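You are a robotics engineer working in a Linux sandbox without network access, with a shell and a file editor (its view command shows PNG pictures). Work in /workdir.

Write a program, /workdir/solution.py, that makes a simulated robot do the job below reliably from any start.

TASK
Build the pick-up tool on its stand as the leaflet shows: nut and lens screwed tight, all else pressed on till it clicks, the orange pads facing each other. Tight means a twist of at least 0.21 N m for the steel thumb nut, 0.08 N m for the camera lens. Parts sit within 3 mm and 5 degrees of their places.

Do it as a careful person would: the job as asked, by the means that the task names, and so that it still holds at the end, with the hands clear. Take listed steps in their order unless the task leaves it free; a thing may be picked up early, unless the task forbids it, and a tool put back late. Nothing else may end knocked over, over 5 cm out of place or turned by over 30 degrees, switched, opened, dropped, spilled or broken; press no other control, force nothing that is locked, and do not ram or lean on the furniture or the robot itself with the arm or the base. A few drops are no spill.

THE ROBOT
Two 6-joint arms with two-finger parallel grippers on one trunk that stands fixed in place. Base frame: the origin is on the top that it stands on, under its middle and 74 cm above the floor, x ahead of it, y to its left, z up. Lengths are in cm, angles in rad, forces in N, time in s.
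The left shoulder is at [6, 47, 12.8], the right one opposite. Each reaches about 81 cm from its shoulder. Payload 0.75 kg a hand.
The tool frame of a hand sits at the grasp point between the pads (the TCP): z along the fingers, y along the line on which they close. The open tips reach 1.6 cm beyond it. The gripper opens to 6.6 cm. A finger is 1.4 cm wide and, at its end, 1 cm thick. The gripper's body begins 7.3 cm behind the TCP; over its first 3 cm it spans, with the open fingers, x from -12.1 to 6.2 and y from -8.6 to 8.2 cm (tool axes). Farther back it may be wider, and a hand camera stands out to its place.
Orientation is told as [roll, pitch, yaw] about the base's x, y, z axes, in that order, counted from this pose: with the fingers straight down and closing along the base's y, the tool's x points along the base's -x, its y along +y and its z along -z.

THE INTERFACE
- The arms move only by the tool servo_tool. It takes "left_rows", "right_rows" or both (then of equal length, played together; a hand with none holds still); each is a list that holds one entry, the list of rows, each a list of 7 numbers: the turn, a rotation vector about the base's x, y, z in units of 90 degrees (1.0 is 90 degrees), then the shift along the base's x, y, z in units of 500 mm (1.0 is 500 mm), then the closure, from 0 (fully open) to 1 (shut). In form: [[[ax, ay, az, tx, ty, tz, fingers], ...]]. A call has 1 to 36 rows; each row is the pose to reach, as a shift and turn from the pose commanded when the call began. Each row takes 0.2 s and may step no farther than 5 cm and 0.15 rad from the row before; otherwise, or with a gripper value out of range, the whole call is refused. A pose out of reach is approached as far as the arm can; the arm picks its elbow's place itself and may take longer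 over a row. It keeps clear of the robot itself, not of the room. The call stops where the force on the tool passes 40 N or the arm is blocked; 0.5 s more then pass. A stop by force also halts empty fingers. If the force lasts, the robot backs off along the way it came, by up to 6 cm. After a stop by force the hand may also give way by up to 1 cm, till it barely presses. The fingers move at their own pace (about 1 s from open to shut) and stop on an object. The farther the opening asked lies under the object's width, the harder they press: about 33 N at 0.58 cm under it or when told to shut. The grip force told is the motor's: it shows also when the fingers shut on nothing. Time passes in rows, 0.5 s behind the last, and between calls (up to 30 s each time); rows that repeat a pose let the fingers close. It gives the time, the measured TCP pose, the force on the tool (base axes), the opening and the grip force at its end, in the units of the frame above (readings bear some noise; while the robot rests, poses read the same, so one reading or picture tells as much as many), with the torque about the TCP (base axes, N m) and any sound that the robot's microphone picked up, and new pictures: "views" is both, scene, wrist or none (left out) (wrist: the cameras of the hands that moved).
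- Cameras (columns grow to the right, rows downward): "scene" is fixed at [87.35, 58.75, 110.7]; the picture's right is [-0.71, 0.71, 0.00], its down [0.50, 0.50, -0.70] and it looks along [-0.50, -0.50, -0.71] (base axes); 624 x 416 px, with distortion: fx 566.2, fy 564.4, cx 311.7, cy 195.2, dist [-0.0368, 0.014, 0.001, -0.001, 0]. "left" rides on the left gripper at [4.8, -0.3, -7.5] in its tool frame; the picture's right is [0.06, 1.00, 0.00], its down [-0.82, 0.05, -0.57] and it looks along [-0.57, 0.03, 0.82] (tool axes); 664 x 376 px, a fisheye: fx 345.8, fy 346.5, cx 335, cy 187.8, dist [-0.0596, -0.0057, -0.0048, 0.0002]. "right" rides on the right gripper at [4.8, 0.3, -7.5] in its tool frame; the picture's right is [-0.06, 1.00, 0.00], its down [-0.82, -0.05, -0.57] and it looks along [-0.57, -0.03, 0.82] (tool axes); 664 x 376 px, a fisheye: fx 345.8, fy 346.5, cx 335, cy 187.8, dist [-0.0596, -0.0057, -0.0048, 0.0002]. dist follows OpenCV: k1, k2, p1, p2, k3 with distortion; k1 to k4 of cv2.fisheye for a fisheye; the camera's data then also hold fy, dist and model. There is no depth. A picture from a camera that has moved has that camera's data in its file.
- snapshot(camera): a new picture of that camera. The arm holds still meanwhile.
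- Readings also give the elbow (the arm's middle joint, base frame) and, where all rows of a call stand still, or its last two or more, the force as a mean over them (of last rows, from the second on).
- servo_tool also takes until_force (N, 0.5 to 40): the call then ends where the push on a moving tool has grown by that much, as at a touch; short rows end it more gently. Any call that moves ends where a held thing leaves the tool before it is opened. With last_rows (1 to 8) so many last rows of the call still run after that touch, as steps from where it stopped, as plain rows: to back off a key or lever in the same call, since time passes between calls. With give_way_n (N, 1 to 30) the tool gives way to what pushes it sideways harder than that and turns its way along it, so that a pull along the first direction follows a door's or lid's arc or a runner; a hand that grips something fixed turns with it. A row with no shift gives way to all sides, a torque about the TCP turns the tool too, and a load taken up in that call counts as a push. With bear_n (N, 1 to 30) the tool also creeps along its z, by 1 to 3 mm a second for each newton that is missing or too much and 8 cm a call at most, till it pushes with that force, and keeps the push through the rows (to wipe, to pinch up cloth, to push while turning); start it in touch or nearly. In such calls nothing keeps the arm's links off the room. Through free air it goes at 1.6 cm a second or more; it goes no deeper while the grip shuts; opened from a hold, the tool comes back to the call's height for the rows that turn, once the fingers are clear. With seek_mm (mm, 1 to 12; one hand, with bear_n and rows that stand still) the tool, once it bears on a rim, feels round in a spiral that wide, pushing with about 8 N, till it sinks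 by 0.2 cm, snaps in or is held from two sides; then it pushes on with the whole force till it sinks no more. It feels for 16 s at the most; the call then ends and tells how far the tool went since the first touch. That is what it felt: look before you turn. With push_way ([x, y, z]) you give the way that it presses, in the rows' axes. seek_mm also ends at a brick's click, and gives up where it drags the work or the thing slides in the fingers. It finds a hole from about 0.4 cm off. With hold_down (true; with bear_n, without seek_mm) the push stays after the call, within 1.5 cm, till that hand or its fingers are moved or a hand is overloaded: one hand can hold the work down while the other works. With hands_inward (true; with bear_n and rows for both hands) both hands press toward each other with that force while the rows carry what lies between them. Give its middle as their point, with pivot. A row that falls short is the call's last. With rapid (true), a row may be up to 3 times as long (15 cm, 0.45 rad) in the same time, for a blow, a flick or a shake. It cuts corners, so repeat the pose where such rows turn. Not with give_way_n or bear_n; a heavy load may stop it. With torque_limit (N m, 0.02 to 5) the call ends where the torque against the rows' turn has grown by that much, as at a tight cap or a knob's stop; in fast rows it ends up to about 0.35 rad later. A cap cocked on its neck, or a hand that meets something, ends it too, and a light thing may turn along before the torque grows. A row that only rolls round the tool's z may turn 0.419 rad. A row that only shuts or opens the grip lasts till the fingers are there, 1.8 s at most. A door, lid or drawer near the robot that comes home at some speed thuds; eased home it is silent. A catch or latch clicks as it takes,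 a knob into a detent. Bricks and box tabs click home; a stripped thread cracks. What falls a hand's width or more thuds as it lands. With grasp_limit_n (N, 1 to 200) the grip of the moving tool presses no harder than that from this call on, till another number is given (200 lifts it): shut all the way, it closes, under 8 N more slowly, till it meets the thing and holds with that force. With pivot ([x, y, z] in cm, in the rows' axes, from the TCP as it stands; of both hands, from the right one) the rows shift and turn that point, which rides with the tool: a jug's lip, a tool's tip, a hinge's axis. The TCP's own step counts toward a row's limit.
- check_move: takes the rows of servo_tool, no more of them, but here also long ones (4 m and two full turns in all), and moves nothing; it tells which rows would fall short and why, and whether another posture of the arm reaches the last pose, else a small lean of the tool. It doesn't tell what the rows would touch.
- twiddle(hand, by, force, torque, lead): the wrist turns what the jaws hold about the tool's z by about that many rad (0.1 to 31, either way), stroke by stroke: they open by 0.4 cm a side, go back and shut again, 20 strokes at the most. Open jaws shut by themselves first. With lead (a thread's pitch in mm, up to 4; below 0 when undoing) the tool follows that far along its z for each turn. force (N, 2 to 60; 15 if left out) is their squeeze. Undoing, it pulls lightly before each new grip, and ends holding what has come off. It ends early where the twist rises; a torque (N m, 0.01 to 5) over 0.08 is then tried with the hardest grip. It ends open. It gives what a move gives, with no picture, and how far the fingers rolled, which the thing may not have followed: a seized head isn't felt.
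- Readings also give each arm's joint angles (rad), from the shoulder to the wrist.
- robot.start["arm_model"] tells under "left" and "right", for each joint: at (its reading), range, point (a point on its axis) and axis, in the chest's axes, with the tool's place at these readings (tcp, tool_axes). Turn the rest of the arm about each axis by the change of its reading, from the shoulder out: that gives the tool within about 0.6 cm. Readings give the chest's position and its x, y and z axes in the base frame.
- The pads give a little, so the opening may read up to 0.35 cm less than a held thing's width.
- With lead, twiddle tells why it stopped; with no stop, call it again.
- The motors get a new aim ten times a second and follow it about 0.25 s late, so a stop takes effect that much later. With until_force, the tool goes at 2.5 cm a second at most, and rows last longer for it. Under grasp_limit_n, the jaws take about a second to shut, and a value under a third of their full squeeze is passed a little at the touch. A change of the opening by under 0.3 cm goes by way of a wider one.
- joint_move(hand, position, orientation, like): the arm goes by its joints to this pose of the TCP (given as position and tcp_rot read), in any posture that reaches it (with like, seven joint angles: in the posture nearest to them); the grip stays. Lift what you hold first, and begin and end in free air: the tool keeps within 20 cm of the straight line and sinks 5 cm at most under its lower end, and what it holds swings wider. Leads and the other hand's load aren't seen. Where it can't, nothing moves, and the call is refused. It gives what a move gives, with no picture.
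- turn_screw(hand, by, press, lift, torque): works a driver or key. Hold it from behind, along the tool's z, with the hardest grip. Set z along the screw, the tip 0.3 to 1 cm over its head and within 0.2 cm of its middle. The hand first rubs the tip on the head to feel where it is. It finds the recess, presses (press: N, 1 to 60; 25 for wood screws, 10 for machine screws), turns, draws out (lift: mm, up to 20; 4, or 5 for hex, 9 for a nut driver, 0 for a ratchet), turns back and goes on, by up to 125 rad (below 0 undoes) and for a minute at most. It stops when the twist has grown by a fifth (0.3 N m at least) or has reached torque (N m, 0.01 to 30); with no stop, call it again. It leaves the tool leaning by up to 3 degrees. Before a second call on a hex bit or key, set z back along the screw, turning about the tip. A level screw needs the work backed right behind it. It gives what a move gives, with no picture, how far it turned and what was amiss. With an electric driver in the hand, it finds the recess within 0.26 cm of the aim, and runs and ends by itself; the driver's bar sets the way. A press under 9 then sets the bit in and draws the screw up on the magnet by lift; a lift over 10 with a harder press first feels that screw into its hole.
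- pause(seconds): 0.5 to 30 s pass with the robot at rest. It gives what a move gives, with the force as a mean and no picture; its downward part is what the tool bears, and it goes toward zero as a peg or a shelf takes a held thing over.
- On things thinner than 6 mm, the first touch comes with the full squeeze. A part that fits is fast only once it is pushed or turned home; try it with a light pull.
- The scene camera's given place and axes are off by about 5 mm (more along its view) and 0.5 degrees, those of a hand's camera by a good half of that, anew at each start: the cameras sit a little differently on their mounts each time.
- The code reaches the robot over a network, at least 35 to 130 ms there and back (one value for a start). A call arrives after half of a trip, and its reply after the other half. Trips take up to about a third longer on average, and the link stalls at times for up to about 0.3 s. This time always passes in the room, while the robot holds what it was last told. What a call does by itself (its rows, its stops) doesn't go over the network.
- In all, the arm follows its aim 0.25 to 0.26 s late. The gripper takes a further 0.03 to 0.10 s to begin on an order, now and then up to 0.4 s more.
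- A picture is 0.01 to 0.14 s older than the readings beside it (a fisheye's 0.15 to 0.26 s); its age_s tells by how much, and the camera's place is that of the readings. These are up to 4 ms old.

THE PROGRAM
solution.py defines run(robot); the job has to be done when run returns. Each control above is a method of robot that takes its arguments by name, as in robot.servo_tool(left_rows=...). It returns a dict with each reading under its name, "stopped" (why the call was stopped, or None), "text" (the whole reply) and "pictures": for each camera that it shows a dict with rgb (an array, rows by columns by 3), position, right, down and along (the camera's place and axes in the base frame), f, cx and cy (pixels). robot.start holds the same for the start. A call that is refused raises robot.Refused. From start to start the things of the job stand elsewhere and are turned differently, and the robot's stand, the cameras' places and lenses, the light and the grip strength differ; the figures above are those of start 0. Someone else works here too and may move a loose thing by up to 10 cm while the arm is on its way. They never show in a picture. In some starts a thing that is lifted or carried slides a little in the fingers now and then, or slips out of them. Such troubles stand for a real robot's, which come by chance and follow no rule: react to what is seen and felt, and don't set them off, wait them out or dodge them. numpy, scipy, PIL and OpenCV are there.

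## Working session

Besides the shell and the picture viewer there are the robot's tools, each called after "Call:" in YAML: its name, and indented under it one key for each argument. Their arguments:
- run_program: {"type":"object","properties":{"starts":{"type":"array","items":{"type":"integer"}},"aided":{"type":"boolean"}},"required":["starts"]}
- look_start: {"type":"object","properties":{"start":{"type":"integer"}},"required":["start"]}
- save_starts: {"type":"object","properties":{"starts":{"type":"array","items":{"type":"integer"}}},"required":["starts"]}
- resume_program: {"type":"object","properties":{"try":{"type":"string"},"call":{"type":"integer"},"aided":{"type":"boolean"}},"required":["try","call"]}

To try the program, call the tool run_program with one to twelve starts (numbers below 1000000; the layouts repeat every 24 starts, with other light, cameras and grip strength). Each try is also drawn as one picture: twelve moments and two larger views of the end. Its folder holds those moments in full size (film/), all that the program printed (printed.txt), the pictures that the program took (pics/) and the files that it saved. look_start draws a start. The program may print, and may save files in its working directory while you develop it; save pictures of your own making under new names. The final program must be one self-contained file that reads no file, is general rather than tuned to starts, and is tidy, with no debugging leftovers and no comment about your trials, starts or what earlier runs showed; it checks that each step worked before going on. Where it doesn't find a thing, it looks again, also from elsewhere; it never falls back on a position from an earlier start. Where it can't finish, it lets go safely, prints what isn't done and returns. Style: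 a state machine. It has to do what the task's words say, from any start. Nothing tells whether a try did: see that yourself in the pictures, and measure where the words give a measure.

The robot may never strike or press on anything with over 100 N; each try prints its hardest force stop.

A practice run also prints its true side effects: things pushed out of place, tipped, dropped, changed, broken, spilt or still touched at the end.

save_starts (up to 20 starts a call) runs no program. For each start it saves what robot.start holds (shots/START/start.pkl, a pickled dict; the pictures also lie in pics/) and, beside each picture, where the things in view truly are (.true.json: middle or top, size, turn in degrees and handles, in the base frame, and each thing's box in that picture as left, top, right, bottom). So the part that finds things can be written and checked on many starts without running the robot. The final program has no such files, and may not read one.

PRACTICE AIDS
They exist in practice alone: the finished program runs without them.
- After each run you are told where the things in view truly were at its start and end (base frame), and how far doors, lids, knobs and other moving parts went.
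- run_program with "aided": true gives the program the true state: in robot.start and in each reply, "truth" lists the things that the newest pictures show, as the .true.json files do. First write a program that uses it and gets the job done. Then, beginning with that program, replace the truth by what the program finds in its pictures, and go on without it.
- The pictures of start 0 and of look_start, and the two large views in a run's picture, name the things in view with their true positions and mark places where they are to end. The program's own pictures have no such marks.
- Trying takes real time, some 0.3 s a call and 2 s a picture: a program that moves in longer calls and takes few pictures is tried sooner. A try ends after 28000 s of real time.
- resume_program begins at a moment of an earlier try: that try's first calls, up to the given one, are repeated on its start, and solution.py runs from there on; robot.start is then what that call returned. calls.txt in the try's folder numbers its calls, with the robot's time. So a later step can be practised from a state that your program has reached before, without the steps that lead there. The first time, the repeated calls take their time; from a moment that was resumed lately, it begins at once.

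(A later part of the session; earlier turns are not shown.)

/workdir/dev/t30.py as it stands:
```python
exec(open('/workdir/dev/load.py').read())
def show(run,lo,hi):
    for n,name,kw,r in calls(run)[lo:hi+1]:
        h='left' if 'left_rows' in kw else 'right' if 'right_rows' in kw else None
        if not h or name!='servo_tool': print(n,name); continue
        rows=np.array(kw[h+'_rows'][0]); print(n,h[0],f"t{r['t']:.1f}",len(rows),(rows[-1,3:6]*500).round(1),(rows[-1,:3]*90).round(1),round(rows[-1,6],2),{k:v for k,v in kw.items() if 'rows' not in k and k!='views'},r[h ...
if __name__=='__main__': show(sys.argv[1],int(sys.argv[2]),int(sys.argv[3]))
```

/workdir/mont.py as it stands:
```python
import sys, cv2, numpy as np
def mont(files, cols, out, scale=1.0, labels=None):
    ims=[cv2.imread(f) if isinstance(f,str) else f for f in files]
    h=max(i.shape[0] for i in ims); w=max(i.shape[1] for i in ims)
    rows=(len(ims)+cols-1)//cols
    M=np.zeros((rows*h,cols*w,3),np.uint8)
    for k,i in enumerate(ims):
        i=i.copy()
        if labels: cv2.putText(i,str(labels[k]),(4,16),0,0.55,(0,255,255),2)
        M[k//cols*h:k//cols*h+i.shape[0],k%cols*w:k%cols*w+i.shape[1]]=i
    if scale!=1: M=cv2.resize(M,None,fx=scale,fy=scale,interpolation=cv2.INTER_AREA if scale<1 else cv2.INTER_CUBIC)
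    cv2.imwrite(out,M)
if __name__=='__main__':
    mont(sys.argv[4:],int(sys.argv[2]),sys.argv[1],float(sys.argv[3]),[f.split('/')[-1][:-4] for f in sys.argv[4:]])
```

```bash
cd /workdir && python3 dev/t30.py 045_start79 836 853; echo; python3 dev/t30.py 045_start82 1036 1076; echo; python3 dev/t30.py 045_start83 752 772
```

```text
836 r t1128.2 6 [-23.   -3.4 -13.6] [ 2.1 -0.6  0.7] 0.21 {} [16.18, 0.62, 11.47] [   0.   -46.7 -178.6] F [9.4, 18.2, -1.1] 5.22 0.1  
837 snapshot
838 r t1134.3 22 [-33.    1.7 -39.4] [0.3 0.9 0.9] 0.21 {} [12.93, 0.73, 7.84] [  -1.2  -46.8 -176.5] F [5.5, 12.1, -0.8] 5.22 0.0  
839 r t1135.8 1 [0. 0. 0.] [0. 0. 0.] 1.0 {'grasp_limit_n': 200} [12.89, 0.69, 7.85] [  -1.6  -47.  -176. ] F [7.0, 13.4, -1.4] 3.97 31.5  
840 r t1136.8 2 [-0. -0.  2.] [ 0.1 -0.1 -0. ] 1.0 {} [12.89, 0.69, 7.85] [  -1.6  -47.  -176.1] F [5.7, 8.1, -1.9] 3.97 31.6  
841 r t1137.8 2 [-0.  -0.1  2. ] [ 0.1 -0.1 -0. ] 1.0 {} [12.88, 0.68, 7.87] [  -1.5  -47.  -176.2] F [2.1, 2.8, -3.0] 3.97 32.5  
842 r t1138.8 2 [-0.  -0.1  2. ] [ 0.1 -0.1 -0. ] 1.0 {} [12.89, 0.67, 7.91] [  -1.4  -47.  -176.4] F [5.1, 9.5, -3.8] 3.97 32.4  
843 r t1139.8 2 [-0.  -0.1  2. ] [ 0.1 -0.1 -0. ] 1.0 {} [12.87, 0.62, 8.04] [  -1.5  -47.  -176.3] F [7.4, 16.4, -5.0] 3.97 32.1  
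844 r t1141.3 5 [ 0.1  0.2 -8.1] [-0.6  0.2  0. ] 1.0 {} [12.88, 0.61, 8.03] [  -1.5  -46.8 -176.1] F [3.2, 3.2, -1.0] 3.97 31.8  
845 r t1142.5 3 [ 1.  -0.6 -4.5] [-0.4 -0.4 -0.1] 1.0 {} [12.91, 0.65, 7.9] [  -1.8  -46.6 -175.9] F [3.6, 5.7, 0.9] 3.97 32.3  
846 r t1143.7 3 [ 0.   0.  -1.4] [-0.1  0.   0. ] 1.0 {} [12.91, 0.65, 7.88] [  -1.8  -46.6 -176. ] F [3.5, 3.5, 1.9] 3.97 32.1  
847 r t1144.9 3 [ 1.  -0.7 -4.7] [-0.4 -0.4 -0. ] 1.0 {} [12.91, 0.65, 7.85] [  -1.6  -46.6 -176.3] F [-2.9, -9.8, 4.6] 3.97 31.7  
848 r t1146.1 3 [ 1.  -0.7 -4.8] [-0.4 -0.4 -0. ] 1.0 {} [12.9, 0.66, 7.85] [  -1.5  -46.6 -176.3] F [-2.1, -5.2, 8.5] 3.97 32.4  
849 r t1147.2 3 [ 1.  -0.8 -4.5] [-0.4 -0.4 -0. ] 1.0 {} [12.98, 0.65, 7.77] [  -1.1  -46.6 -176.9] F [0.7, -3.3, 10.9] 3.97 32.1 snap 
850 r t1148.2 2 [-3.9  2.9 17.1] [1.6 1.5 0.2] 1.0 {} [13.03, 0.66, 7.73] [  -1.   -46.7 -177.1] F [-6.3, -12.4, -2.0] 3.97 31.9  
851 r t1149.2 1 [0. 0. 0.] [0. 0. 0.] 0.22 {} [12.79, 0.61, 7.94] [  -0.9  -47.2 -176.7] F [-4.8, -12.1, -0.1] 5.18 0.1  
852 r t1152.2 12 [45.  -0.8 55.3] [-0.7  0.2 -0.9] 0.22 {} [16.97, 0.85, 13.58] [  -0.9  -47.4 -176.9] F [-9.1, -14.8, -1.9] 5.18 0.1 pop 
853 check_move

1036 l t1330.2 2 [ 0.4  0.4 -2.1] [ 0.4 -0.  -0.1] 0.39 {} [12.37, 9.7, 15.51] [-0.9 24.9  8.7] F [-1.7, 2.0, 5.9] 4.01 0.0  
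1037 l t1331.2 2 [ 0.4  0.4 -2.1] [ 0.4 -0.  -0.1] 0.39 {} [12.37, 9.69, 15.44] [-0.8 24.8  8.7] F [-1.5, 3.6, 8.4] 4.01 0.1  
1038 l t1332.3 2 [ 0.4  0.4 -2.1] [ 0.4  0.  -0.1] 0.39 {} [12.37, 9.67, 15.05] [-0.1 25.   9. ] F [-2.7, 4.3, 5.1] 4.02 0.1 snap 
1039 l t1333.8 4 [-0.9 -3.2 31.6] [-2.4 -0.   0.1] 0.39 {} [12.36, 9.76, 16.57] [ 0.2 25.1  8.5] F [0.1, -0.1, -6.2] 4.0 0.0 pop 
1040 l t1335.0 1 [0. 0. 0.] [0. 0. 0.] 0.0 {} [12.36, 9.73, 16.74] [-0.1 25.   8.5] F [1.2, -2.1, -3.9] 6.6 0.0  
1041 snapshot
1042 check_move
1043 check_move
1044 check_move
1045 l t1344.2 33 [ 62.2   3.3 -19.2] [-103.9  -17.2 -144. ] 0.0 {} [18.59, 9.83, 15.93] [  -2.5  -47.8 -169.8] F [0.7, -2.2, 3.5] 6.6 0.0  
1046 snapshot
1047 l t1346.6 1 [0. 0. 0.] [0. 0. 0.] 0.2 {} [18.62, 9.84, 15.86] [  -2.4  -47.8 -169.9] F [0.6, -2.2, 3.0] 5.29 0.1  
1048 l t1348.8 8 [-32.4  -2.2 -27.3] [ 0.9 -1.9 -0.8] 0.2 {} [15.81, 9.68, 12.48] [  -4.5  -46.3 -168.1] F [7.6, -9.2, -0.6] 5.29 0.0  
1049 snapshot
1050 l t1354.9 21 [-29.6  -0.3 -46.8] [ 0.9  2.3 -0.2] 0.2 {} [12.81, 9.76, 8.42] [  -5.1  -47.6 -168.3] F [1.4, 2.4, 2.5] 5.29 0.0  
1051 l t1356.4 1 [0. 0. 0.] [0. 0. 0.] 1.0 {'grasp_limit_n': 200} [12.84, 9.76, 8.37] [  -5.2  -47.8 -168.1] F [3.4, -0.4, 2.3] 3.98 26.1 snap 
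1052 l t1357.5 1 [0. 0. 0.] [0. 0. 0.] 0.22 {} [12.79, 9.75, 8.32] [  -5.2  -47.6 -168.2] F [0.6, -1.2, 1.7] 5.22 0.1 pop 
1053 l t1360.7 13 [47.8  1.5 68. ] [-0.8 -0.8  0.3] 0.22 {} [17.02, 9.9, 14.28] [  -5.3  -47.9 -168.5] F [-0.9, 2.8, -5.9] 5.22 0.1  
1054 check_move
1055 check_move
1056 check_move
1057 l t1363.3 5 [10.7 -0.3 16.7] [-2.3 -0.2 -0. ] 0.0 {} [18.22, 9.95, 15.68] [  -3.3  -48.  -169.5] F [-0.1, 0.4, -5.9] 6.61 0.2  
1058 snapshot
1059 l t1365.5 1 [0. 0. 0.] [0. 0. 0.] 0.21 {} [18.22, 9.95, 15.73] [  -3.2  -48.  -169.6] F [-0.7, 0.6, -5.3] 5.16 0.1  
1060 l t1367.8 8 [-28.3  -3.2 -36.2] [ 0.4 -0.  -0.3] 0.21 {} [15.87, 9.54, 12.64] [  -2.3  -47.4 -170.4] F [6.7, -8.6, -0.4] 5.16 0.0  
1061 snapshot
1062 l t1374.0 22 [-29.4   1.7 -48. ] [1.6 0.9 0.6] 0.21 {} [12.96, 9.71, 8.58] [  -3.5  -47.7 -168.8] F [1.1, -1.1, 3.9] 5.16 0.1  
1063 l t1375.7 1 [0. 0. 0.] [0. 0. 0.] 1.0 {'grasp_limit_n': 200} [12.91, 9.74, 8.55] [  -3.7  -47.8 -168.8] F [-0.2, 2.4, 4.4] 4.0 25.6  
1064 l t1376.7 2 [-0.   0.   2.1] [-0.2 -0.1 -0. ] 1.0 {} [12.91, 9.77, 8.49] [  -3.8  -47.8 -168.7] F [0.5, 3.3, 1.5] 4.0 25.6 snap 
1065 l t1377.7 2 [-0.1  0.1  2.1] [-0.2 -0.1 -0. ] 1.0 {} [12.92, 9.77, 8.49] [  -3.8  -47.8 -168.7] F [2.4, -0.7, -0.6] 3.99 25.8  
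1066 l t1378.8 2 [-0.1  0.1  2.1] [-0.2 -0.1 -0. ] 1.0 {} [12.92, 9.77, 8.49] [  -3.8  -47.8 -168.7] F [6.2, -8.9, -2.1] 3.99 25.7  
1067 l t1379.8 2 [-0.1  0.1  2.1] [-0.2 -0.1 -0. ] 1.0 {} [12.93, 9.77, 8.49] [  -3.8  -47.8 -168.6] F [5.9, -9.0, -6.2] 3.99 25.5  
1068 l t1380.8 2 [-0.1  0.1  2.1] [-0.2 -0.1 -0. ] 1.0 {} [12.93, 9.78, 8.5] [  -3.8  -47.8 -168.6] F [6.1, -8.2, -8.0] 3.99 25.6  
1069 l t1381.8 2 [-0.1  0.1  2.1] [-0.2 -0.1 -0. ] 1.0 {} [12.93, 9.77, 8.5] [  -3.8  -47.7 -168.6] F [7.9, -12.6, -9.8] 3.99 25.2  
1070 l t1382.8 2 [-0.1  0.1  2. ] [-0.2 -0.1 -0. ] 1.0 {} [12.93, 9.77, 8.5] [  -3.7  -47.7 -168.6] F [8.6, -15.6, -13.0] 3.99 26.0  
1071 l t1383.9 2 [-0.1  0.1  2.1] [-0.2 -0.1 -0. ] 1.0 {} [12.93, 9.78, 8.5] [  -3.7  -47.7 -168.6] F [7.7, -14.7, -16.1] 3.99 26.2  
1072 l t1384.9 2 [-0.1  0.1  2.1] [-0.2 -0.1 -0. ] 1.0 {} [12.76, 9.89, 9.25] [  -3.2  -47.7 -169.5] F [4.5, -5.8, -6.5] 4.0 25.3 pop 
1073 l t1386.5 5 [  0.6  -0.8 -18.5] [1.5 0.9 0. ] 1.0 {} [12.93, 9.76, 8.54] [  -3.5  -47.5 -168.8] F [-0.3, 4.2, 3.6] 4.0 25.9  
1074 l t1387.5 1 [0. 0. 0.] [0. 0. 0.] 0.22 {} [12.74, 9.79, 8.44] [  -4.   -47.8 -168.7] F [-1.9, 5.4, 2.4] 5.1 0.0  
1075 l t1390.8 13 [45.3  2.6 67. ] [-0.7 -0.5  0.2] 0.22 {} [16.72, 10.02, 14.09] [  -4.9  -48.3 -168.2] F [-0.5, 0.3, -5.8] 5.1 0.1  
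1076 check_move

752 r t1080.5 2 [-0.  0.  0.] [ 0.  0. -0.] 0.39 {} [22.17, -5.34, 15.26] [ -0.8   2.  166.8] F [0.0, -2.6, 9.7] 3.98 0.4  
753 r t1081.7 3 [-0.4 -0.9 -3.4] [-0.5  0.2 -0. ] 0.39 {} [22.18, -5.34, 15.2] [ -0.7   2.  166.8] F [0.2, -1.1, 12.1] 3.98 0.4  
754 r t1082.9 3 [-0.4 -0.9 -4. ] [-0.6  0.2 -0. ] 0.39 {} [22.18, -5.31, 14.82] [ -0.4   2.  166.8] F [1.1, 1.0, 11.1] 3.98 0.1 snap 
755 r t1083.8 2 [0.8 1.9 3. ] [ 0.5 -0.2  0. ] 0.39 {} [22.18, -5.31, 14.81] [ -0.2   2.1 166.8] F [-3.9, -9.2, 5.2] 3.98 1.0  
756 r t1085.4 5 [ 1.7 -0.1 39.9] [ 2.7 -0.2  0.2] 0.39 {} [22.02, -5.19, 16.75] [ -0.4   1.4 166.9] F [-1.2, -1.0, -6.1] 3.97 0.0 pop 
757 r t1086.4 1 [0. 0. 0.] [0. 0. 0.] 0.0 {} [22.04, -5.09, 17.03] [ -1.1   1.2 166.9] F [1.7, 6.4, -1.3] 6.56 0.1  
758 snapshot
759 check_move
760 r t1095.1 30 [  56.3 -351.8   41.8] [   2.9    3.7 -165.7] 0.0 {} [27.95, -40.04, 22.63] [-0.7  0.5  1.8] F [6.1, 2.8, 3.3] 6.56 0.1  
761 check_move
762 check_move
763 check_move
764 l t1102.3 24 [-135.1 -462.3  -77.3] [ -0.8 -43.9  -2.4] 0.0 {} [14.7, -6.07, 14.31] [  3.7 -46.5  -7.2] F [1.8, 14.3, -1.2] 6.59 0.0  
765 snapshot
766 l t1104.8 1 [0. 0. 0.] [0. 0. 0.] 0.21 {} [14.67, -6.17, 14.3] [  3.1 -46.5  -6.6] F [1.3, 10.6, -0.9] 5.09 0.0  
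767 l t1107.0 8 [ 42.6   7.2 -12.4] [-2.  -0.5  1.7] 0.21 {} [18.68, -5.6, 12.1] [  1.7 -46.8  -4.2] F [-0.5, -14.7, -1.5] 5.23 0.4  
768 snapshot
769 l t1112.6 20 [ 26.6  -1.9 -48.2] [ 0.5 -0.9  0.1] 0.21 {} [21.45, -5.76, 8.56] [  0.1 -47.6  -2.7] F [-0.8, -3.4, 3.0] 5.19 0.1  
770 l t1114.5 1 [0. 0. 0.] [0. 0. 0.] 1.0 {'grasp_limit_n': 200} [21.55, -5.73, 8.51] [  0.3 -48.   -3. ] F [-0.9, 5.0, 3.5] 4.19 30.7  
771 l t1115.4 2 [0. 0. 2.] [-0.1 -0.  -0. ] 1.0 {} [21.55, -5.73, 8.51] [  0.3 -48.   -3. ] F [0.1, -5.7, 2.1] 4.18 31.0  
772 l t1116.4 2 [0. 0. 2.] [-0.1 -0.  -0. ] 1.0 {} [21.54, -5.72, 8.51] [  0.4 -48.   -3. ] F [0.2, -4.9, 0.4] 4.18 29.8  
```

```bash
cd /workdir && for s in 96 97 99 100; do echo "== $s"; grep -E "TEST|RES" runs/046_start$s/log.txt | grep -v RESEAT | cut -c1-190 | head -24; done
```

```text
== 96
[374 640s] TEST press 15 rise pop: sink False press False end False lag[ 1.  6. -3.  1. -5.  4.] F[-2.6, -6.8, 8.7]
[397 665s] TEST press 15 glide pop: sink False press True end True lag[-0.  4. -2. -1. -4.  1.] F[-2.4, -5.6, 9.1]
[423 696s] RES via lens False lag[ 3.  3. -0.  3.  3. -1.] F[0.6, 0.9, 1.1]
[436 714s] RES corners True True lag[ 12.  12.   3. -25.  -9.  15.] F[-0.3, -1.5, 6.8]
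[467 754s] TEST press 33 rise pop: sink True press True end True lag[ 4. 27.  2.  2. -2.  3.] F[-0.3, -2.2, 10.8]
[494 784s] RES via lens False lag[-3. 24.  6. -1.  2. -5.] F[-3.4, -5.2, 7.4]
[508 804s] RES corners True True lag[ 12.  15.   4. -16. -18.  11.] F[-2.5, -6.9, 7.0]
[525 826s] TEST drag 90 pop True at 0 moved [0. 0. 0.] lag[ 6. 24.  1.  9. -5. -1.] F[-1.2, -6.3, 8.9]
[553 859s] RES via lens False lag[ 3. 21.  0.  2. -6. -1.] F[-2.2, -4.3, 10.1]
[567 878s] RES corners True True lag[  9.  14.   4. -14.  -5.  13.] F[-0.8, -5.5, 5.9]
[582 900s] TEST side 1 pop True at 8 [2.0, 2.7, 2.7, 4.1, 5.1, 5.3, 5.3, 7.7] lag[ 5.  8. -6. -0.  6.  5.] F[-1.6, -3.5, -0.4]
[612 934s] RES via lens False lag[ 2. 28.  2.  4. -1. -1.] F[-4.5, -9.4, 9.5]
[626 954s] RES corners True True lag[ 11.  14.   6. -16. -10.  10.] F[-1.6, -3.1, 7.9]
[651 986s] TEST press 15 rise pop: sink True press True end True lag[ 7. 20.  5.  5. -5. -5.] F[-1.5, -7.3, 6.8]
[677 1015s] RES via lens False lag[ 0. 20.  6.  2. -2. -2.] F[-2.1, -4.9, 8.2]
[691 1034s] RES corners True True lag[ 11.  14.   7. -19. -18.  11.] F[-0.6, -3.6, 8.7]
[715 1066s] TEST press 15 glide pop: sink True press True end True lag[ 2. 20. -1.  0. -5. -1.] F[-5.6, -11.4, 5.5]
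[740 1094s] RES via lens False lag[ 4. 18.  2.  3. -2.  3.] F[0.2, -3.6, 8.2]
[754 1114s] RES corners True True lag[  5.  14.   7. -20. -14.  23.] F[-2.4, -3.6, 7.4]
[775 1140s] TEST drag 0 pop True at 4 moved [0.3 0.1 0.1] lag[ -1.  23.   0. -12.  -3.   5.] F[-2.6, -3.8, 9.2]
[805 1175s] RES via lens False lag[-1. 22.  7.  2.  1.  0.] F[-2.8, -7.9, 7.4]
[819 1194s] RES corners True True lag[  8.  14.   4. -16.  -5.  13.] F[-1.3, -1.6, 6.7]
== 97
[396 630s] TEST press 15 rise pop: sink True press True end True lag[  2.   2.   2.   1. -20.  -2.] F[-2.2, 14.0, 7.3]
[423 661s] RES via lens False lag[1. 8. 5. 0. 3. 3.] F[-0.5, -1.2, 4.0]
[438 682s] RES corners True True lag[  7.  18.   4. -18. -13.  15.] F[-0.1, 4.9, 6.6]
[463 713s] TEST press 15 glide pop: sink False press True end True lag[ 1. 24.  1. -2. -0.  2.] F[-1.3, -1.0, 10.3]
[489 743s] RES via lens False lag[ 4. 20.  9. -1. -3. -1.] F[0.0, -1.8, 10.6]
[502 761s] RES corners True True lag[ 11.  11.   5. -16. -19.  14.] F[-1.0, 3.4, 6.1]
[531 799s] TEST press 33 rise pop: sink False press True end True lag[-1. 22.  3. -3. -2.  4.] F[-1.0, 10.5, 5.4]
[557 828s] RES via lens False lag[ 5. 17.  8.  4. -8. -1.] F[-2.7, 12.3, 4.5]
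[571 847s] RES corners True True lag[  7.  13.   7. -18.  -9.   6.] F[0.2, 3.5, 8.1]
[583 870s] RES grip True True
[598 886s] TEST drag 0 pop True at 0 moved [0. 0. 0.] lag[ 0. 21.  4. -6. -1.  7.] F[-1.2, 8.2, 7.1]
[626 919s] RES via lens False lag[-4. 17.  1. -2. -6. -1.] F[1.1, -1.7, 10.7]
[639 938s] RES corners True True lag[  7.  12.   5. -22. -10.  18.] F[0.9, -0.4, 7.6]
[651 959s] RES grip True True
[663 974s] TEST side 1 pop True at 7 [0.8, 3.5, 3.5, 4.3, 4.3, 4.5, 7.6] lag[ 4.  8. -2.  2.  1.  5.] F[-1.6, 8.0, -0.9]
[692 1008s] RES via lens False lag[-1. 27.  3.  1. -8.  4.] F[-2.3, 12.4, 9.3]
[704 1025s] RES corners True True lag[  3.   9.   5. -18. -13.   4.] F[1.2, -1.8, 9.1]
[716 1048s] RES grip True True
[738 1074s] TEST press 15 rise pop: sink False press True end True lag[-4. 19.  3. -6. -3.  1.] F[0.6, 1.4, 9.0]
[764 1103s] RES via lens False lag[ 2. 21.  3. -1. -2.  1.] F[-2.4, 11.3, 6.5]
[777 1122s] RES corners True True lag[ 12.  11.   8. -17.  -9.  22.] F[-1.1, -1.0, 7.7]
[802 1154s] TEST press 15 glide pop: sink False press True end True lag[-0. 21.  3. -5. -2.  4.] F[-0.4, 5.1, 8.0]
[827 1183s] RES via lens False lag[ 0. 19. -1. -0.  1. -2.] F[-1.1, 6.6, 4.1]
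[839 1200s] RES corners True True lag[  7.   9.   6. -17. -13.   9.] F[-0.3, 3.3, 4.2]
== 99
[450 736s] TEST press 15 rise pop: sink False press False end True lag[  2.   6.  10.   5. -27.  -2.] F[-1.1, 5.8, 9.9]
[476 764s] RES via lens False lag[  1.   5.  15.   6. -21.  -4.] F[0.0, 0.0, 10.0]
[490 783s] RES corners True True lag[  4.   4.  -0.   5. -15.   7.] F[-2.1, 9.3, 1.4]
[515 813s] TEST press 15 glide pop: sink True press True end True lag[  1.   5.  16.   8. -30.  -3.] F[-1.9, 10.8, 5.8]
[543 844s] RES via lens False lag[-4. 15. 15.  2. -9. -1.] F[0.0, -5.9, 13.5]
[555 860s] RES corners True True lag[  4.  11.   1. -14. -15.   7.] F[-0.7, 5.0, 5.8]
[567 881s] RES grip True True
[594 912s] TEST press 33 rise pop: sink True press True end True lag[ 0. 18.  4. -0. -9.  1.] F[-0.7, 10.2, 5.8]
[619 939s] RES via lens False lag[ 4. 21. -2.  6. -5.  1.] F[-2.6, 10.6, 5.8]
[632 957s] RES corners True True lag[ 12.  11.   4. -19.  -5.  12.] F[-1.9, 8.6, 2.6]
[651 981s] TEST drag 0 pop True at 3 moved [ 0.5 -0.3 -0.3] lag[ 5. 16.  6.  8. -7. -0.] F[-1.0, 3.1, 8.1]
[680 1014s] RES via lens False lag[ 3. 20.  4.  1.  3. -2.] F[-1.6, 5.0, 6.7]
[693 1031s] RES corners True True lag[  7.  13.   2. -17. -10.  11.] F[0.0, 6.5, 6.1]
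[707 1051s] TEST side 1 pop True at 7 [1.0, 2.2, 4.8, 4.9, 5.4, 5.7, 7.9] lag[ 5.  9. -5.  5.  8.  1.] F[-1.3, 8.4, -0.4]
[736 1084s] RES via lens False lag[ 2. 23.  6. -1. -1.  1.] F[-1.5, 6.3, 8.3]
[750 1103s] RES corners True True lag[  9.  14.   6. -18.  -7.  12.] F[-0.3, 0.7, 8.6]
[776 1136s] TEST press 15 rise pop: sink False press True end True lag[-1. 18. 14. -3. -4. -1.] F[-1.1, 8.2, 6.8]
[801 1163s] RES via lens False lag[ 3. 16.  6.  2.  2.  1.] F[-1.3, 7.1, 3.2]
[814 1180s] RES corners True True lag[  5.  13.   2. -18.  -8.  16.] F[-0.2, 2.6, 9.2]
[838 1210s] TEST press 15 glide pop: sink False press True end True lag[-0. 18.  3. -2. -5. -1.] F[-1.7, 10.2, 3.9]
[865 1240s] RES via lens False lag[ 1. 19.  6. -1.  3. -1.] F[-1.3, 4.2, 5.6]
[879 1260s] RES corners True True lag[ 12.  14.   6. -24.  -5.  16.] F[-1.1, 8.1, 2.9]
[897 1282s] TEST drag 270 pop True at 3 moved [ 0.1 -1.3  0.1] lag[ -1.  13.   4.   0. -13.  -4.] F[-1.0, 2.6, 8.1]
[926 1315s] RES via lens False lag[ 3. 22. -1.  2. -1. -5.] F[-0.6, 9.6, 4.7]
== 100
[445 699s] TEST press 15 rise pop: sink False press True end True lag[ -9.   7.  29.  23. -32.  -8.] F[-1.3, 9.6, 6.7]
[470 727s] RES via lens False lag[ -1.  13.  18.   4. -15.  -1.] F[0.7, -5.3, 13.3]
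[484 746s] RES corners True True lag[  8.  12.   6. -24. -18.  10.] F[0.1, 2.4, 8.0]
[508 776s] TEST press 15 glide pop: sink False press True end True lag[ 5. 19.  1.  3. -1. -0.] F[-0.4, 3.6, 9.1]
[533 804s] RES via lens False lag[ 1. 20.  2.  1. -9.  1.] F[-1.2, 11.7, 5.3]
[547 824s] RES corners True True lag[ 12.  11.   8. -19. -23.   7.] F[-0.5, 8.3, 7.9]
[576 860s] TEST press 33 rise pop: sink False press True end True lag[ 4. 24.  4. -0. -1.  0.] F[-1.3, 2.6, 10.3]
[600 887s] RES via lens False lag[ 5. 17. -4.  0. -5.  1.] F[-2.0, 6.5, 7.3]
[613 905s] RES corners True True lag[  7.  10.   3. -18. -17.  14.] F[-1.5, 12.1, 2.7]
[629 926s] TEST drag 180 pop True at 1 moved [-0.1  1.5 -0.1] lag[ 3. 18. -1. -8.  4.  2.] F[-0.3, 2.9, 4.7]
[658 959s] RES via lens False lag[-0. 21.  1. -1.  1. -3.] F[-1.3, 8.2, 4.9]
[672 978s] RES corners True True lag[ 11.  10.   7. -19.  -9.  14.] F[-1.5, 7.8, 2.5]
[684 997s] TEST side 1 pop True at 5 [0.2, 1.2, 2.8, 3.8, 5.5] lag[ 5.  6. -1.  0. -0.  0.] F[-2.0, 6.8, -1.1]
[712 1030s] RES via lens False lag[ 3. 24.  4.  0. -0. -1.] F[-0.8, 3.7, 9.0]
[725 1048s] RES corners True True lag[ 12.   9.   5. -19. -23.  14.] F[-2.0, 12.4, 2.5]
[754 1084s] TEST press 15 rise pop: sink True press True end True lag[ 0. 26. 11. -3.  1.  4.] F[0.1, -0.3, 14.5]
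[780 1113s] RES via lens False lag[-1. 20.  4. -2.  0.  3.] F[-0.8, 8.9, 4.8]
[794 1132s] RES corners True True lag[  8.  15.   7. -17.  -7.   7.] F[-0.9, 4.3, 3.5]
[819 1164s] TEST press 15 glide pop: sink False press True end True lag[-3. 19.  7. -3. -1.  1.] F[1.1, -1.0, 10.3]
[846 1194s] RES via lens False lag[ 5. 22.  6.  4. -5. -1.] F[-2.1, 8.7, 6.7]
[860 1213s] RES corners True True lag[ 11.  13.   4. -17.  -7.  16.] F[-2.5, 10.4, 4.9]
[880 1238s] TEST drag 0 pop True at 2 moved [ 0.3 -0.2 -0.1] lag[ 5. 22.  4.  9. -1. -0.] F[-0.3, -0.3, 11.0]
[909 1272s] RES via lens False lag[ 1. 20.  3. -1.  1. -4.] F[-1.5, 8.9, 4.2]
[922 1290s] RES corners True True lag[ 12.  13.   4. -26. -10.  19.] F[-1.5, 5.8, 4.8]
```

```bash
cd /workdir && grep -v "stroke" runs/046_start105/log.txt | cut -c1-200 | sed -n 1,75p
```

```text
[28 69s] SURVEY missing ['lens', 'cup', 'stand']
[28 69s]  hints cup1.23(7,-36,-0.0,t0) stan1.22(12,-6,0.0,t1) lens1.17(18,24,0.0,t2)
[32 95s]  see red :84 rest:54 fing:68 fing:71 vacu:82 
[36 104s]  see red :82 rest:53 fing:26 fing:70 
[36 104s]  inspected>1.07 cup1.23(7,-36,0.0,t0) cup1.00(7,-36,2.0,t178) cup0.88(7,-35,0.7,t83)
[40 109s]  see diff:61 fing:76 cup:77 
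[44 116s]  see cup:71 
[44 116s]  inspected>1.07 stan1.24(12,-6,0.0,t0)
[50 124s]  see diff:54 ring:63 plat:90 
[54 129s]  see ring:56 plat:92 came:60 
[54 129s]  inspected>1.07 lens1.24(18,24,-0.1,t3)
[58 129s] == state53 real 277s plate [ 4. 25.] l c7.5 w3.80 56/-0>60/0 (4s)
[61 137s]  see diff:74 grip:58 cup:67 stan:69 
[64 139s]  see diff:82 grip:60 cup:73 stan:68 
[67 144s]  see plat:77 came:68 
[67 144s]  merit plate 1.14
[70 148s]  see plat:68 
[70 148s]  merit plate 0.89
[76 160s]  see diff:97 grip:59 plat:65 cup:75 
[78 163s]  see diff:97 grip:59 plat:64 
[87 173s]  sink True  14.2/50 14.3/46 10.6/28 10.5/14 10.1/11 8.4/8 5.8/2 2.9/13 2.0/11 -0.9/12 xy [-0.3  1.1]
[89 180s]  sink True  0.8/6 -0.4/5 xy [ 0.5 -0.2]
[90 180s]  see diff:91 grip:53 plat:62 cup:77 stan:40 
[90 180s]  inserted None [0.3 0.5 0.6 0.3 0.1 0. ] grip 32.4
[93 183s]  see diff:84 grip:61 plat:72 cup:76 stan:54 
[93 183s] CHECK plate SEARCH sup0.72 [ 0.3  0.6  0.  -0.   0.3  0.1] true [12.8, -6.1] z4.3 yaw-90.0 tilt0
[99 190s] == state92 real 361s nut [30.  0.] r c7.4 w2.75 165/0>15/0 (7s)
[102 197s]  see diff:81 nut:75 ring:55 grip:66 plat:89 
[102 197s]  merit nut 1.29
[105 201s]  see diff:82 nut:71 ring:53 grip:62 
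[105 201s]  merit nut 1.27
[111 213s]  see blue:79 nut:79 plat:67 red :86 rest:54 fing:79 stan:61 
[113 216s]  see blue:76 nut:74 plat:66 red :85 fing:75 
[127 231s]  sink False  19.5/13 15.1/12 13.7/3 12.8/3 9.9/6 9.2/5 5.6/1 5.2/6 3.6/1 1.4/6 1.4/5 1.4/5 1.4/5 1.4/5 1.3/5 xy [0.4 0.3]
[128 231s]  see blue:80 nut:60 plat:65 red :84 fing:75 
[128 231s]  inserted None [-0.4 -0.   5.6  0.1  0.2  0.2] grip 33.2
[131 235s]  see blue:79 nut:51 plat:69 red :87 rest:56 fing:77 
[131 235s] CHECK nut TIGHTEN sup0.51 [-0.3 -0.1  5.7 -0.3  0.   0.2] true [12.7, -6.0] z7.3 yaw153.0 tilt0
[133 238s]  range [-0.7  2.8] at 1.2
[225 392s]   !  stopped in row 9 (right hand): the torque grew by the amount asked
[233 405s]   !  stopped in row 4 (right hand): the torque grew by the amount asked
[241 416s]   !  stopped in row 6 (right hand): the torque grew by the amount asked
[245 420s]  see diff:60 nut:41 plat:72 stan:65 
[245 420s]  merit nut 0.6
[247 424s]  see diff:64 nut:73 plat:75 stan:64 
[247 424s] Trouble: the nut does not sit in its place.
[247 424s] CHECK nut SEARCH sup0.73 [ 0.1 -3.5 -2.2  0.7  7.8 -0.1] true [12.7, -6.0] z6.7 yaw132.0 tilt0
[251 424s] == state246 real 690s nut [12. -6.] r c7.4 w2.75 105/-8>15/-0 (3s)
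[254 428s]  see diff:65 blue:78 nut:58 plat:75 stan:69 
[254 428s]  merit nut 0.79
[254 428s] Trouble: the nut is not where it was.
[259 435s]  see diff:76 plat:72 cup:69 stan:58 
[265 445s]  see diff:96 plat:64 
[269 449s]  see lens:53 
[273 454s]  see came:79 
[277 461s]  see lens:47 
[283 475s]  see grip:63 plat:76 red :82 rest:51 fing:73 fing:75 cup:75 
[287 481s]  see rest:51 
[291 487s]  see plat:68 red :69 rest:52 fing:79 
[295 490s]  see grip:69 plat:70 cup:76 stan:74 
[295 490s]  hints nut0.93(22,4,0.6,t50) nut0.92(40,12,1.3,t91) nut0.92(57,-27,0.6,t51) nut0.89(-4,41,1.4,t90)
[301 509s]  see ring:72 came:71 
[306 518s]   !  stopped in row 18 (right hand): the force on the tool passed its limit at 47 N (the readings are from after the stop)
[306 518s] Trouble: the right arm stopped on its way.
[313 529s]  see diff:95 plat:65 
[317 532s]  see lens:43 
[321 538s]  see came:79 
[325 544s]  see lens:50 
[331 559s]  reset_aim
[333 560s]  see plat:77 red :84 rest:49 fing:85 cup:74 
[337 566s]  see rest:51 
[341 572s]  see plat:72 red :73 rest:55 fing:76 
[345 576s]  see grip:70 plat:73 cup:80 stan:41 
[345 576s]  hints nut0.93(22,4,0.6,t50) nut0.92(40,12,1.4,t90) nut0.91(-4,17,1.4,t90) nut0.89(14,-43,1.9,t180)
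[351 592s]  see ring:75 came:71 
```

```bash
cd /workdir && for s in 104 100; do echo == $s; awk '/== state.*plate/{f=1} /== state.*nut/{f=0} f' runs/046_start$s/log.txt | cut -c1-220 | head -50; done; cat dev/tr.py dev/pic.py
```

```text
== 104
[58 136s] == state51 real 316s plate [ 5. 22.] l c7.7 w3.80 31/-0>30/-1 (9s)
[61 142s]  see came:66 ring:58 lens:62 cup:73 rest:53 blue:86 fing:52 stan:68 
[64 144s]  see came:65 lens:60 cup:74 vacu:62 rest:46 blue:87 fing:50 stan:67 
[67 149s]  see nut:60 plat:76 
[67 149s]  merit plate 1.33
[70 153s]  see nut:57 plat:64 
[70 153s]  merit plate 1.05
[76 164s]  see plat:59 came:63 vacu:58 rest:60 fing:42 
[78 166s]  see plat:59 came:63 vacu:59 rest:60 fing:42 
[88 177s]  sink False  16.5/51 15.4/42 13.3/19 11.9/5 9.7/5 7.8/5 7.8/5 7.8/5 7.8/5 7.8/6 7.8/5 xy [0.5 0.2]
[89 177s]  see plat:59 came:65 rest:57 fing:44 
[89 177s] Trouble: the plate does not go in.
[94 183s]  see plat:58 came:61 vacu:58 rest:69 fing:44 
[96 186s]  see plat:58 came:63 vacu:63 rest:62 fing:43 
[106 196s]  sink False  18.6/12 15.9/13 13.6/6 13.3/6 11.8/8 8.4/17 8.4/17 8.1/8 8.1/7 8.1/6 8.3/8 xy [ 0.7 -0.4]
[107 196s]  see plat:59 came:65 vacu:62 rest:58 fing:41 
[107 196s] Trouble: the plate does not go in.
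[112 202s]  see plat:57 came:60 vacu:64 rest:67 fing:38 
[114 205s]  see plat:58 came:65 rest:62 fing:46 
[124 216s]  sink True  15.9/9 15.7/26 12.3/15 10.5/13 9.0/16 7.4/12 4.1/8 3.3/1 3.1/8 1.9/9 -2.9/2 xy [-0.2 -0.1]
[133 230s]  sink False  1.1/5 0.8/5 0.7/6 0.7/7 0.7/7 0.7/7 0.7/8 0.7/8 0.7/8 xy [-0.2 -0.8]
[134 230s]  see plat:59 came:67 blue:83 fing:43 stan:58 
[134 230s]  inserted None [ 0.7  0.8  0.5 -0.4 -0.   0.7] grip 32.8
[137 233s]  see plat:71 came:67 lens:64 cup:80 vacu:64 blue:82 fing:48 stan:53 
[137 233s] CHECK plate SEARCH sup0.71 [ 0.6  0.8  0.5 -0.2  0.2  0.7] true [12.8, -6.1] z4.3 yaw-89.0 tilt0
== 100
[48 97s] == state35 real 221s plate [ 6. 30.] l c9.1 w3.80 -114/-0>-120/0 (11s)
[51 104s]  see diff:64 grip:61 cup:77 stan:71 
[54 106s]  see diff:69 grip:52 rest:50 cup:80 stan:65 
[57 111s]  see nut:81 blue:86 ring:55 plat:75 came:72 
[57 111s]  merit plate 1.15
[60 115s]  see blue:91 plat:71 came:75 
[60 115s]  merit plate 1.04
[66 126s]  see diff:68 grip:62 plat:13 
[68 134s]  see diff:70 grip:63 plat:12 
[76 147s]  sink False  16.7/72 16.6/73 16.4/57 16.4/55 16.3/55 16.3/54 16.2/48 16.2/40 16.2/39 xy [ 3.8 -0.6]
[77 147s]  see diff:67 grip:63 plat:45 SLID [-1.27 -0.24  8.89] [ -2.14  -6.77 -13.96]
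[77 147s] Trouble: the plate does not go in.
[82 159s]  see diff:68 grip:46 plat:69 lens:54 
[84 162s]  see diff:71 grip:49 plat:69 lens:55 rest:47 
[94 172s]  sink True  18.7/31 16.1/11 15.7/9 15.3/21 11.7/12 10.6/5 6.2/22 6.2/22 4.7/6 2.5/13 -2.5/4 xy [ 0.4 -0.1]
[95 178s]  sink True  -0.3/5 xy [ 0.  -0.5]
[96 178s]  see diff:73 plat:67 lens:57 cup:68 stan:52 
[96 178s]  inserted None [ 0.7  0.1  0.9 -0.1  0.3  0.3] grip 32.9
[99 181s]  see diff:75 plat:73 lens:57 rest:54 cup:75 stan:68 
[99 181s] CHECK plate SEARCH sup0.73 [ 0.8  0.1  0.3 -0.  -0.5  0.2] true [12.7, -6.1] z4.3 yaw-90.0 tilt0
exec(open('/workdir/dev/load.py').read())
run,word=sys.argv[1:3]; lo,hi=(map(int,sys.argv[3:5]) if len(sys.argv)>3 else (0,99999)); last=None
for n,name,kw,r in calls(run):
    if lo<=n<=hi and r.get('truth') and r.get('pictures'):
        z=[(t['centre'],t['yaw'],t['tilt']) for t in truth_list(r['truth']) if word in t['name']]
        if z and z!=last: print(n,z); last=z
import sys
exec(open('/workdir/dev/load.py').read())
C=calls(sys.argv[1]); ns=[int(a) for a in sys.argv[2:]]
ims=[]
for n in ns:
    while C[n][1]!='snapshot': n+=1
    r=C[n][3]; ims.append((n,np.ascontiguousarray(r['pictures'][C[n][2]['camera']]['rgb'][::-1,::-1,::-1])))
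mont([i for _,i in ims],2,'/workdir/v/m.png',1,[n for n,_ in ims])
```

```bash
cd /workdir && python3 dev/pic.py 046_start105 131 245 247 254; python3 dev/tr.py 046_start105 nut 100 260; cp v/m.png v/m1.png;  python3 dev/pic.py 046_start100 60 66 68 77; cat dev/load.py
```

```text
102 [([30.1, 0.1, 1.0], -54.0, 0)]
111 [([12.7, -5.8, 12.7], 153.0, 2)]
113 [([12.7, -6.0, 10.1], 153.0, 3)]
128 [([12.7, -6.0, 8.3], 153.0, 0)]
245 [([12.7, -6.0, 7.6], 132.0, 0)]
import sys,glob,pickle,json,time
sys.path.insert(0,'/workdir'); sys.path.insert(0,'/workdir/dev')
from mont import mont
ORDER=[l.strip() for l in open('/workdir/src/ORDER') if l.strip()]
for _f in ORDER: exec(compile(open('/workdir/src/'+_f).read(),'/workdir/src/'+_f,'exec'))
np.set_printoptions(precision=2,suppress=True,linewidth=170)
def read_pose(r,h): return pose(r[h+'_position'],Rotation.from_euler('xyz',r[h+'_tcp_rot']).as_matrix()@DOWN)
def cam_pose(p):
    u,_,v=np.linalg.svd(np.array([p['right'],p['down'],p['along']],float).T); return pose(p['position'],u@v)
def nominal_mount(h):
    s=1 if h=='right' else -1
    u,_,v=np.linalg.svd(np.array([[-.06*s,.998,0],[-.817,-.049*s,-.575],[-.574,-.034*s,.818]]).T); return pose((4.75,.29*s,-7.55),u@v)
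_L={}
def mkview(r,h):
    p=r['pictures'][h]; k=(p['f'],p['cx'])
    if k not in _L: _L[k]=Lens(p)
    v=View(p,_L[k],nominal_mount(h),r[h+'_gripper_width']); v.read=read_pose(r,h); v.cam=v.read@nominal_mount(h); v.h=h; v.r=r; v.rgb=p['rgb']; return v
def old_views(runs=('005_start2','006_start2')):
    out={}
    for run in runs:
        for i,e in enumerate(pickle.load(open(f'/workdir/runs/{run}/log.pkl','rb'))):
            for h in ['left','right']:
                if h in e['r'].get('pictures',{}): out[f'{run[:3]}.{i}{h[0]}']=mkview(e['r'],h)
    return out
def draw(v,items,size=None,zoom=2,centre=None,on_table=False):
    """items: (shape, seen_at[, colour]); size: crop around first item"""
    pts=[(Outline(v,it[0],it[1]).pixels,it[2] if len(it)>2 else (0,0,255)) for it in items]
    im=np.ascontiguousarray(v.rgb[...,::-1]); o=np.zeros(2); wh=np.array([664,376])*zoom
    if size:
        P=pts[0][0] if len(pts[0][0]) else np.array([[330.,180]]); c=(P.min(0)+P.max(0))/2; wh=np.array(size if np.ndim(size) else (size,size)); zoom=min(wh/(P.max(0)-P.min(0)+24)); o=c-wh/2/zoom
    im=cv2.warpAffine(im,np.array([[1/zoom,0,o[0]],[0,1/zoom,o[1]]]),tuple(int(k) for k in wh),flags=cv2.INTER_CUBIC|cv2.WARP_INVERSE_MAP)
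    for P,c in pts:
        for u in (P-o)*zoom: cv2.circle(im,(int(u[0]*16),int(u[1]*16)),16,c,-1,cv2.LINE_AA,4)
    return np.ascontiguousarray(im[::-1,::-1])
def rectify(v,seen_at,z,xr,yr,res=0.02):
    xs,ys=np.meshgrid(np.arange(xr[0],xr[1],res),np.arange(yr[1],yr[0],-res))
    uv=v.lens.project(apply(seen_at,np.dstack([xs,ys,0*xs+z]))).astype(np.float32)
    im=cv2.remap(np.ascontiguousarray(v.rgb[...,::-1]),uv,None,cv2.INTER_CUBIC)
    for x in range(int(xr[0]),int(xr[1])+1):
        for y in range(int(yr[0]),int(yr[1])+1):
            cv2.drawMarker(im,(int(round((x-xr[0])/res)),int(round((yr[1]-y)/res))),(0,0,255) if x%5==0 and y%5==0 else (0,200,0),cv2.MARKER_CROSS,7)
    return im
SH={'left':np.array([6,47,12.8]),'right':np.array([6,-47,12.8])}
def calls(run):
    f=open(glob.glob(f'/workdir/runs/{run}'+('' if 'start' in run else '*')+'/calls.pkl')[0],'rb'); out=[]
    while True:
        try: out.append(pickle.load(f))
        except Exception: return out
        ps=out[-1][3].get('pictures') or {}
        for h in ps:
            if isinstance(ps[h]['rgb'],str): ps[h]=LazyPic(ps[h]); ps[h].dir=f.name.rsplit('/',1)[0]
class LazyPic(dict):
    def __getitem__(s,k):
        v=dict.__getitem__(s,k)
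        return np.ascontiguousarray(cv2.imread(s.dir+'/'+v)[...,::-1]) if k=='rgb' else v
def notes(r): return ' | '.join(l for l in r['text'].split('\n') if not l.startswith(('t:','left_','right_','chest','left joints allow','right joints allow')))
exec(open('/workdir/dev/wrap.py').read())
np.set_printoptions(precision=2,suppress=True,linewidth=170)
class Fake:
    def __init__(s,start): s.start=start
def truth_of(start):
    th={}
    for c in ['scene','left','right']:
        for t in json.load(open(f'/workdir/shots/{start%24}/pics/000_{c}.true.json'))['things']: th[(t['name'],tuple(t['centre']))]=t
    return [t for t in th.values() if t['name'] in KIND]
def replay(run):
    """yields (n, arm, view) for each snapshot, keeping the arms' readings up to date"""
    C=calls(run); B=Belief(); arms={h:Arm(Fake(C[0][3]),h,B) for h in SH}
    def gen():
        for n,name,kw,r in C[1:]:
            if 'left_position' in r:
                for a in arms.values(): a.take(r)
            if name=='snapshot' and kw['camera'] in arms:
                a=arms[kw['camera']]; p=r['pictures'][a.side]; v=View(p,a.lens,a.mount,a.opening); v.rgb=p['rgb']; v.h=a.side; yield n,a,v
    return B,arms,gen()
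def job_of(run,n=None):
    import types
    m=types.ModuleType('<run_path>'); m.__dict__.update(globals()); sys.modules['<run_path>']=m
    fs=sorted(glob.glob(f'/workdir/runs/{run}'+('' if 'start' in run else '*')+'/state*.pkl'),key=lambda f:int(f.split('state')[-1][:-4]))
    f=[f for f in fs if n is None or int(f.split('state')[-1][:-4])<=n] or fs[:1]
    j=pickle.load(open(f[-1],'rb'))
    for t in j.cell.things+j.cell.fixtures: t.shape=SHAPES[t.kind]; t.merit=getattr(t,'merit',SURE)
    return j
def shot_of(W,C,n):
    _,name,kw,r=C[n]; a=W.arms[kw['camera']=='right']; last=[c[3] for c in C[:n] if 'left_position' in c[3]][-1]; a.take(last)
    v=View(r['pictures'][a.side],a.lens,a.mount,a.opening); v.rgb=r['pictures'][a.side]['rgb']; return Shot(a,a.q,v)
```

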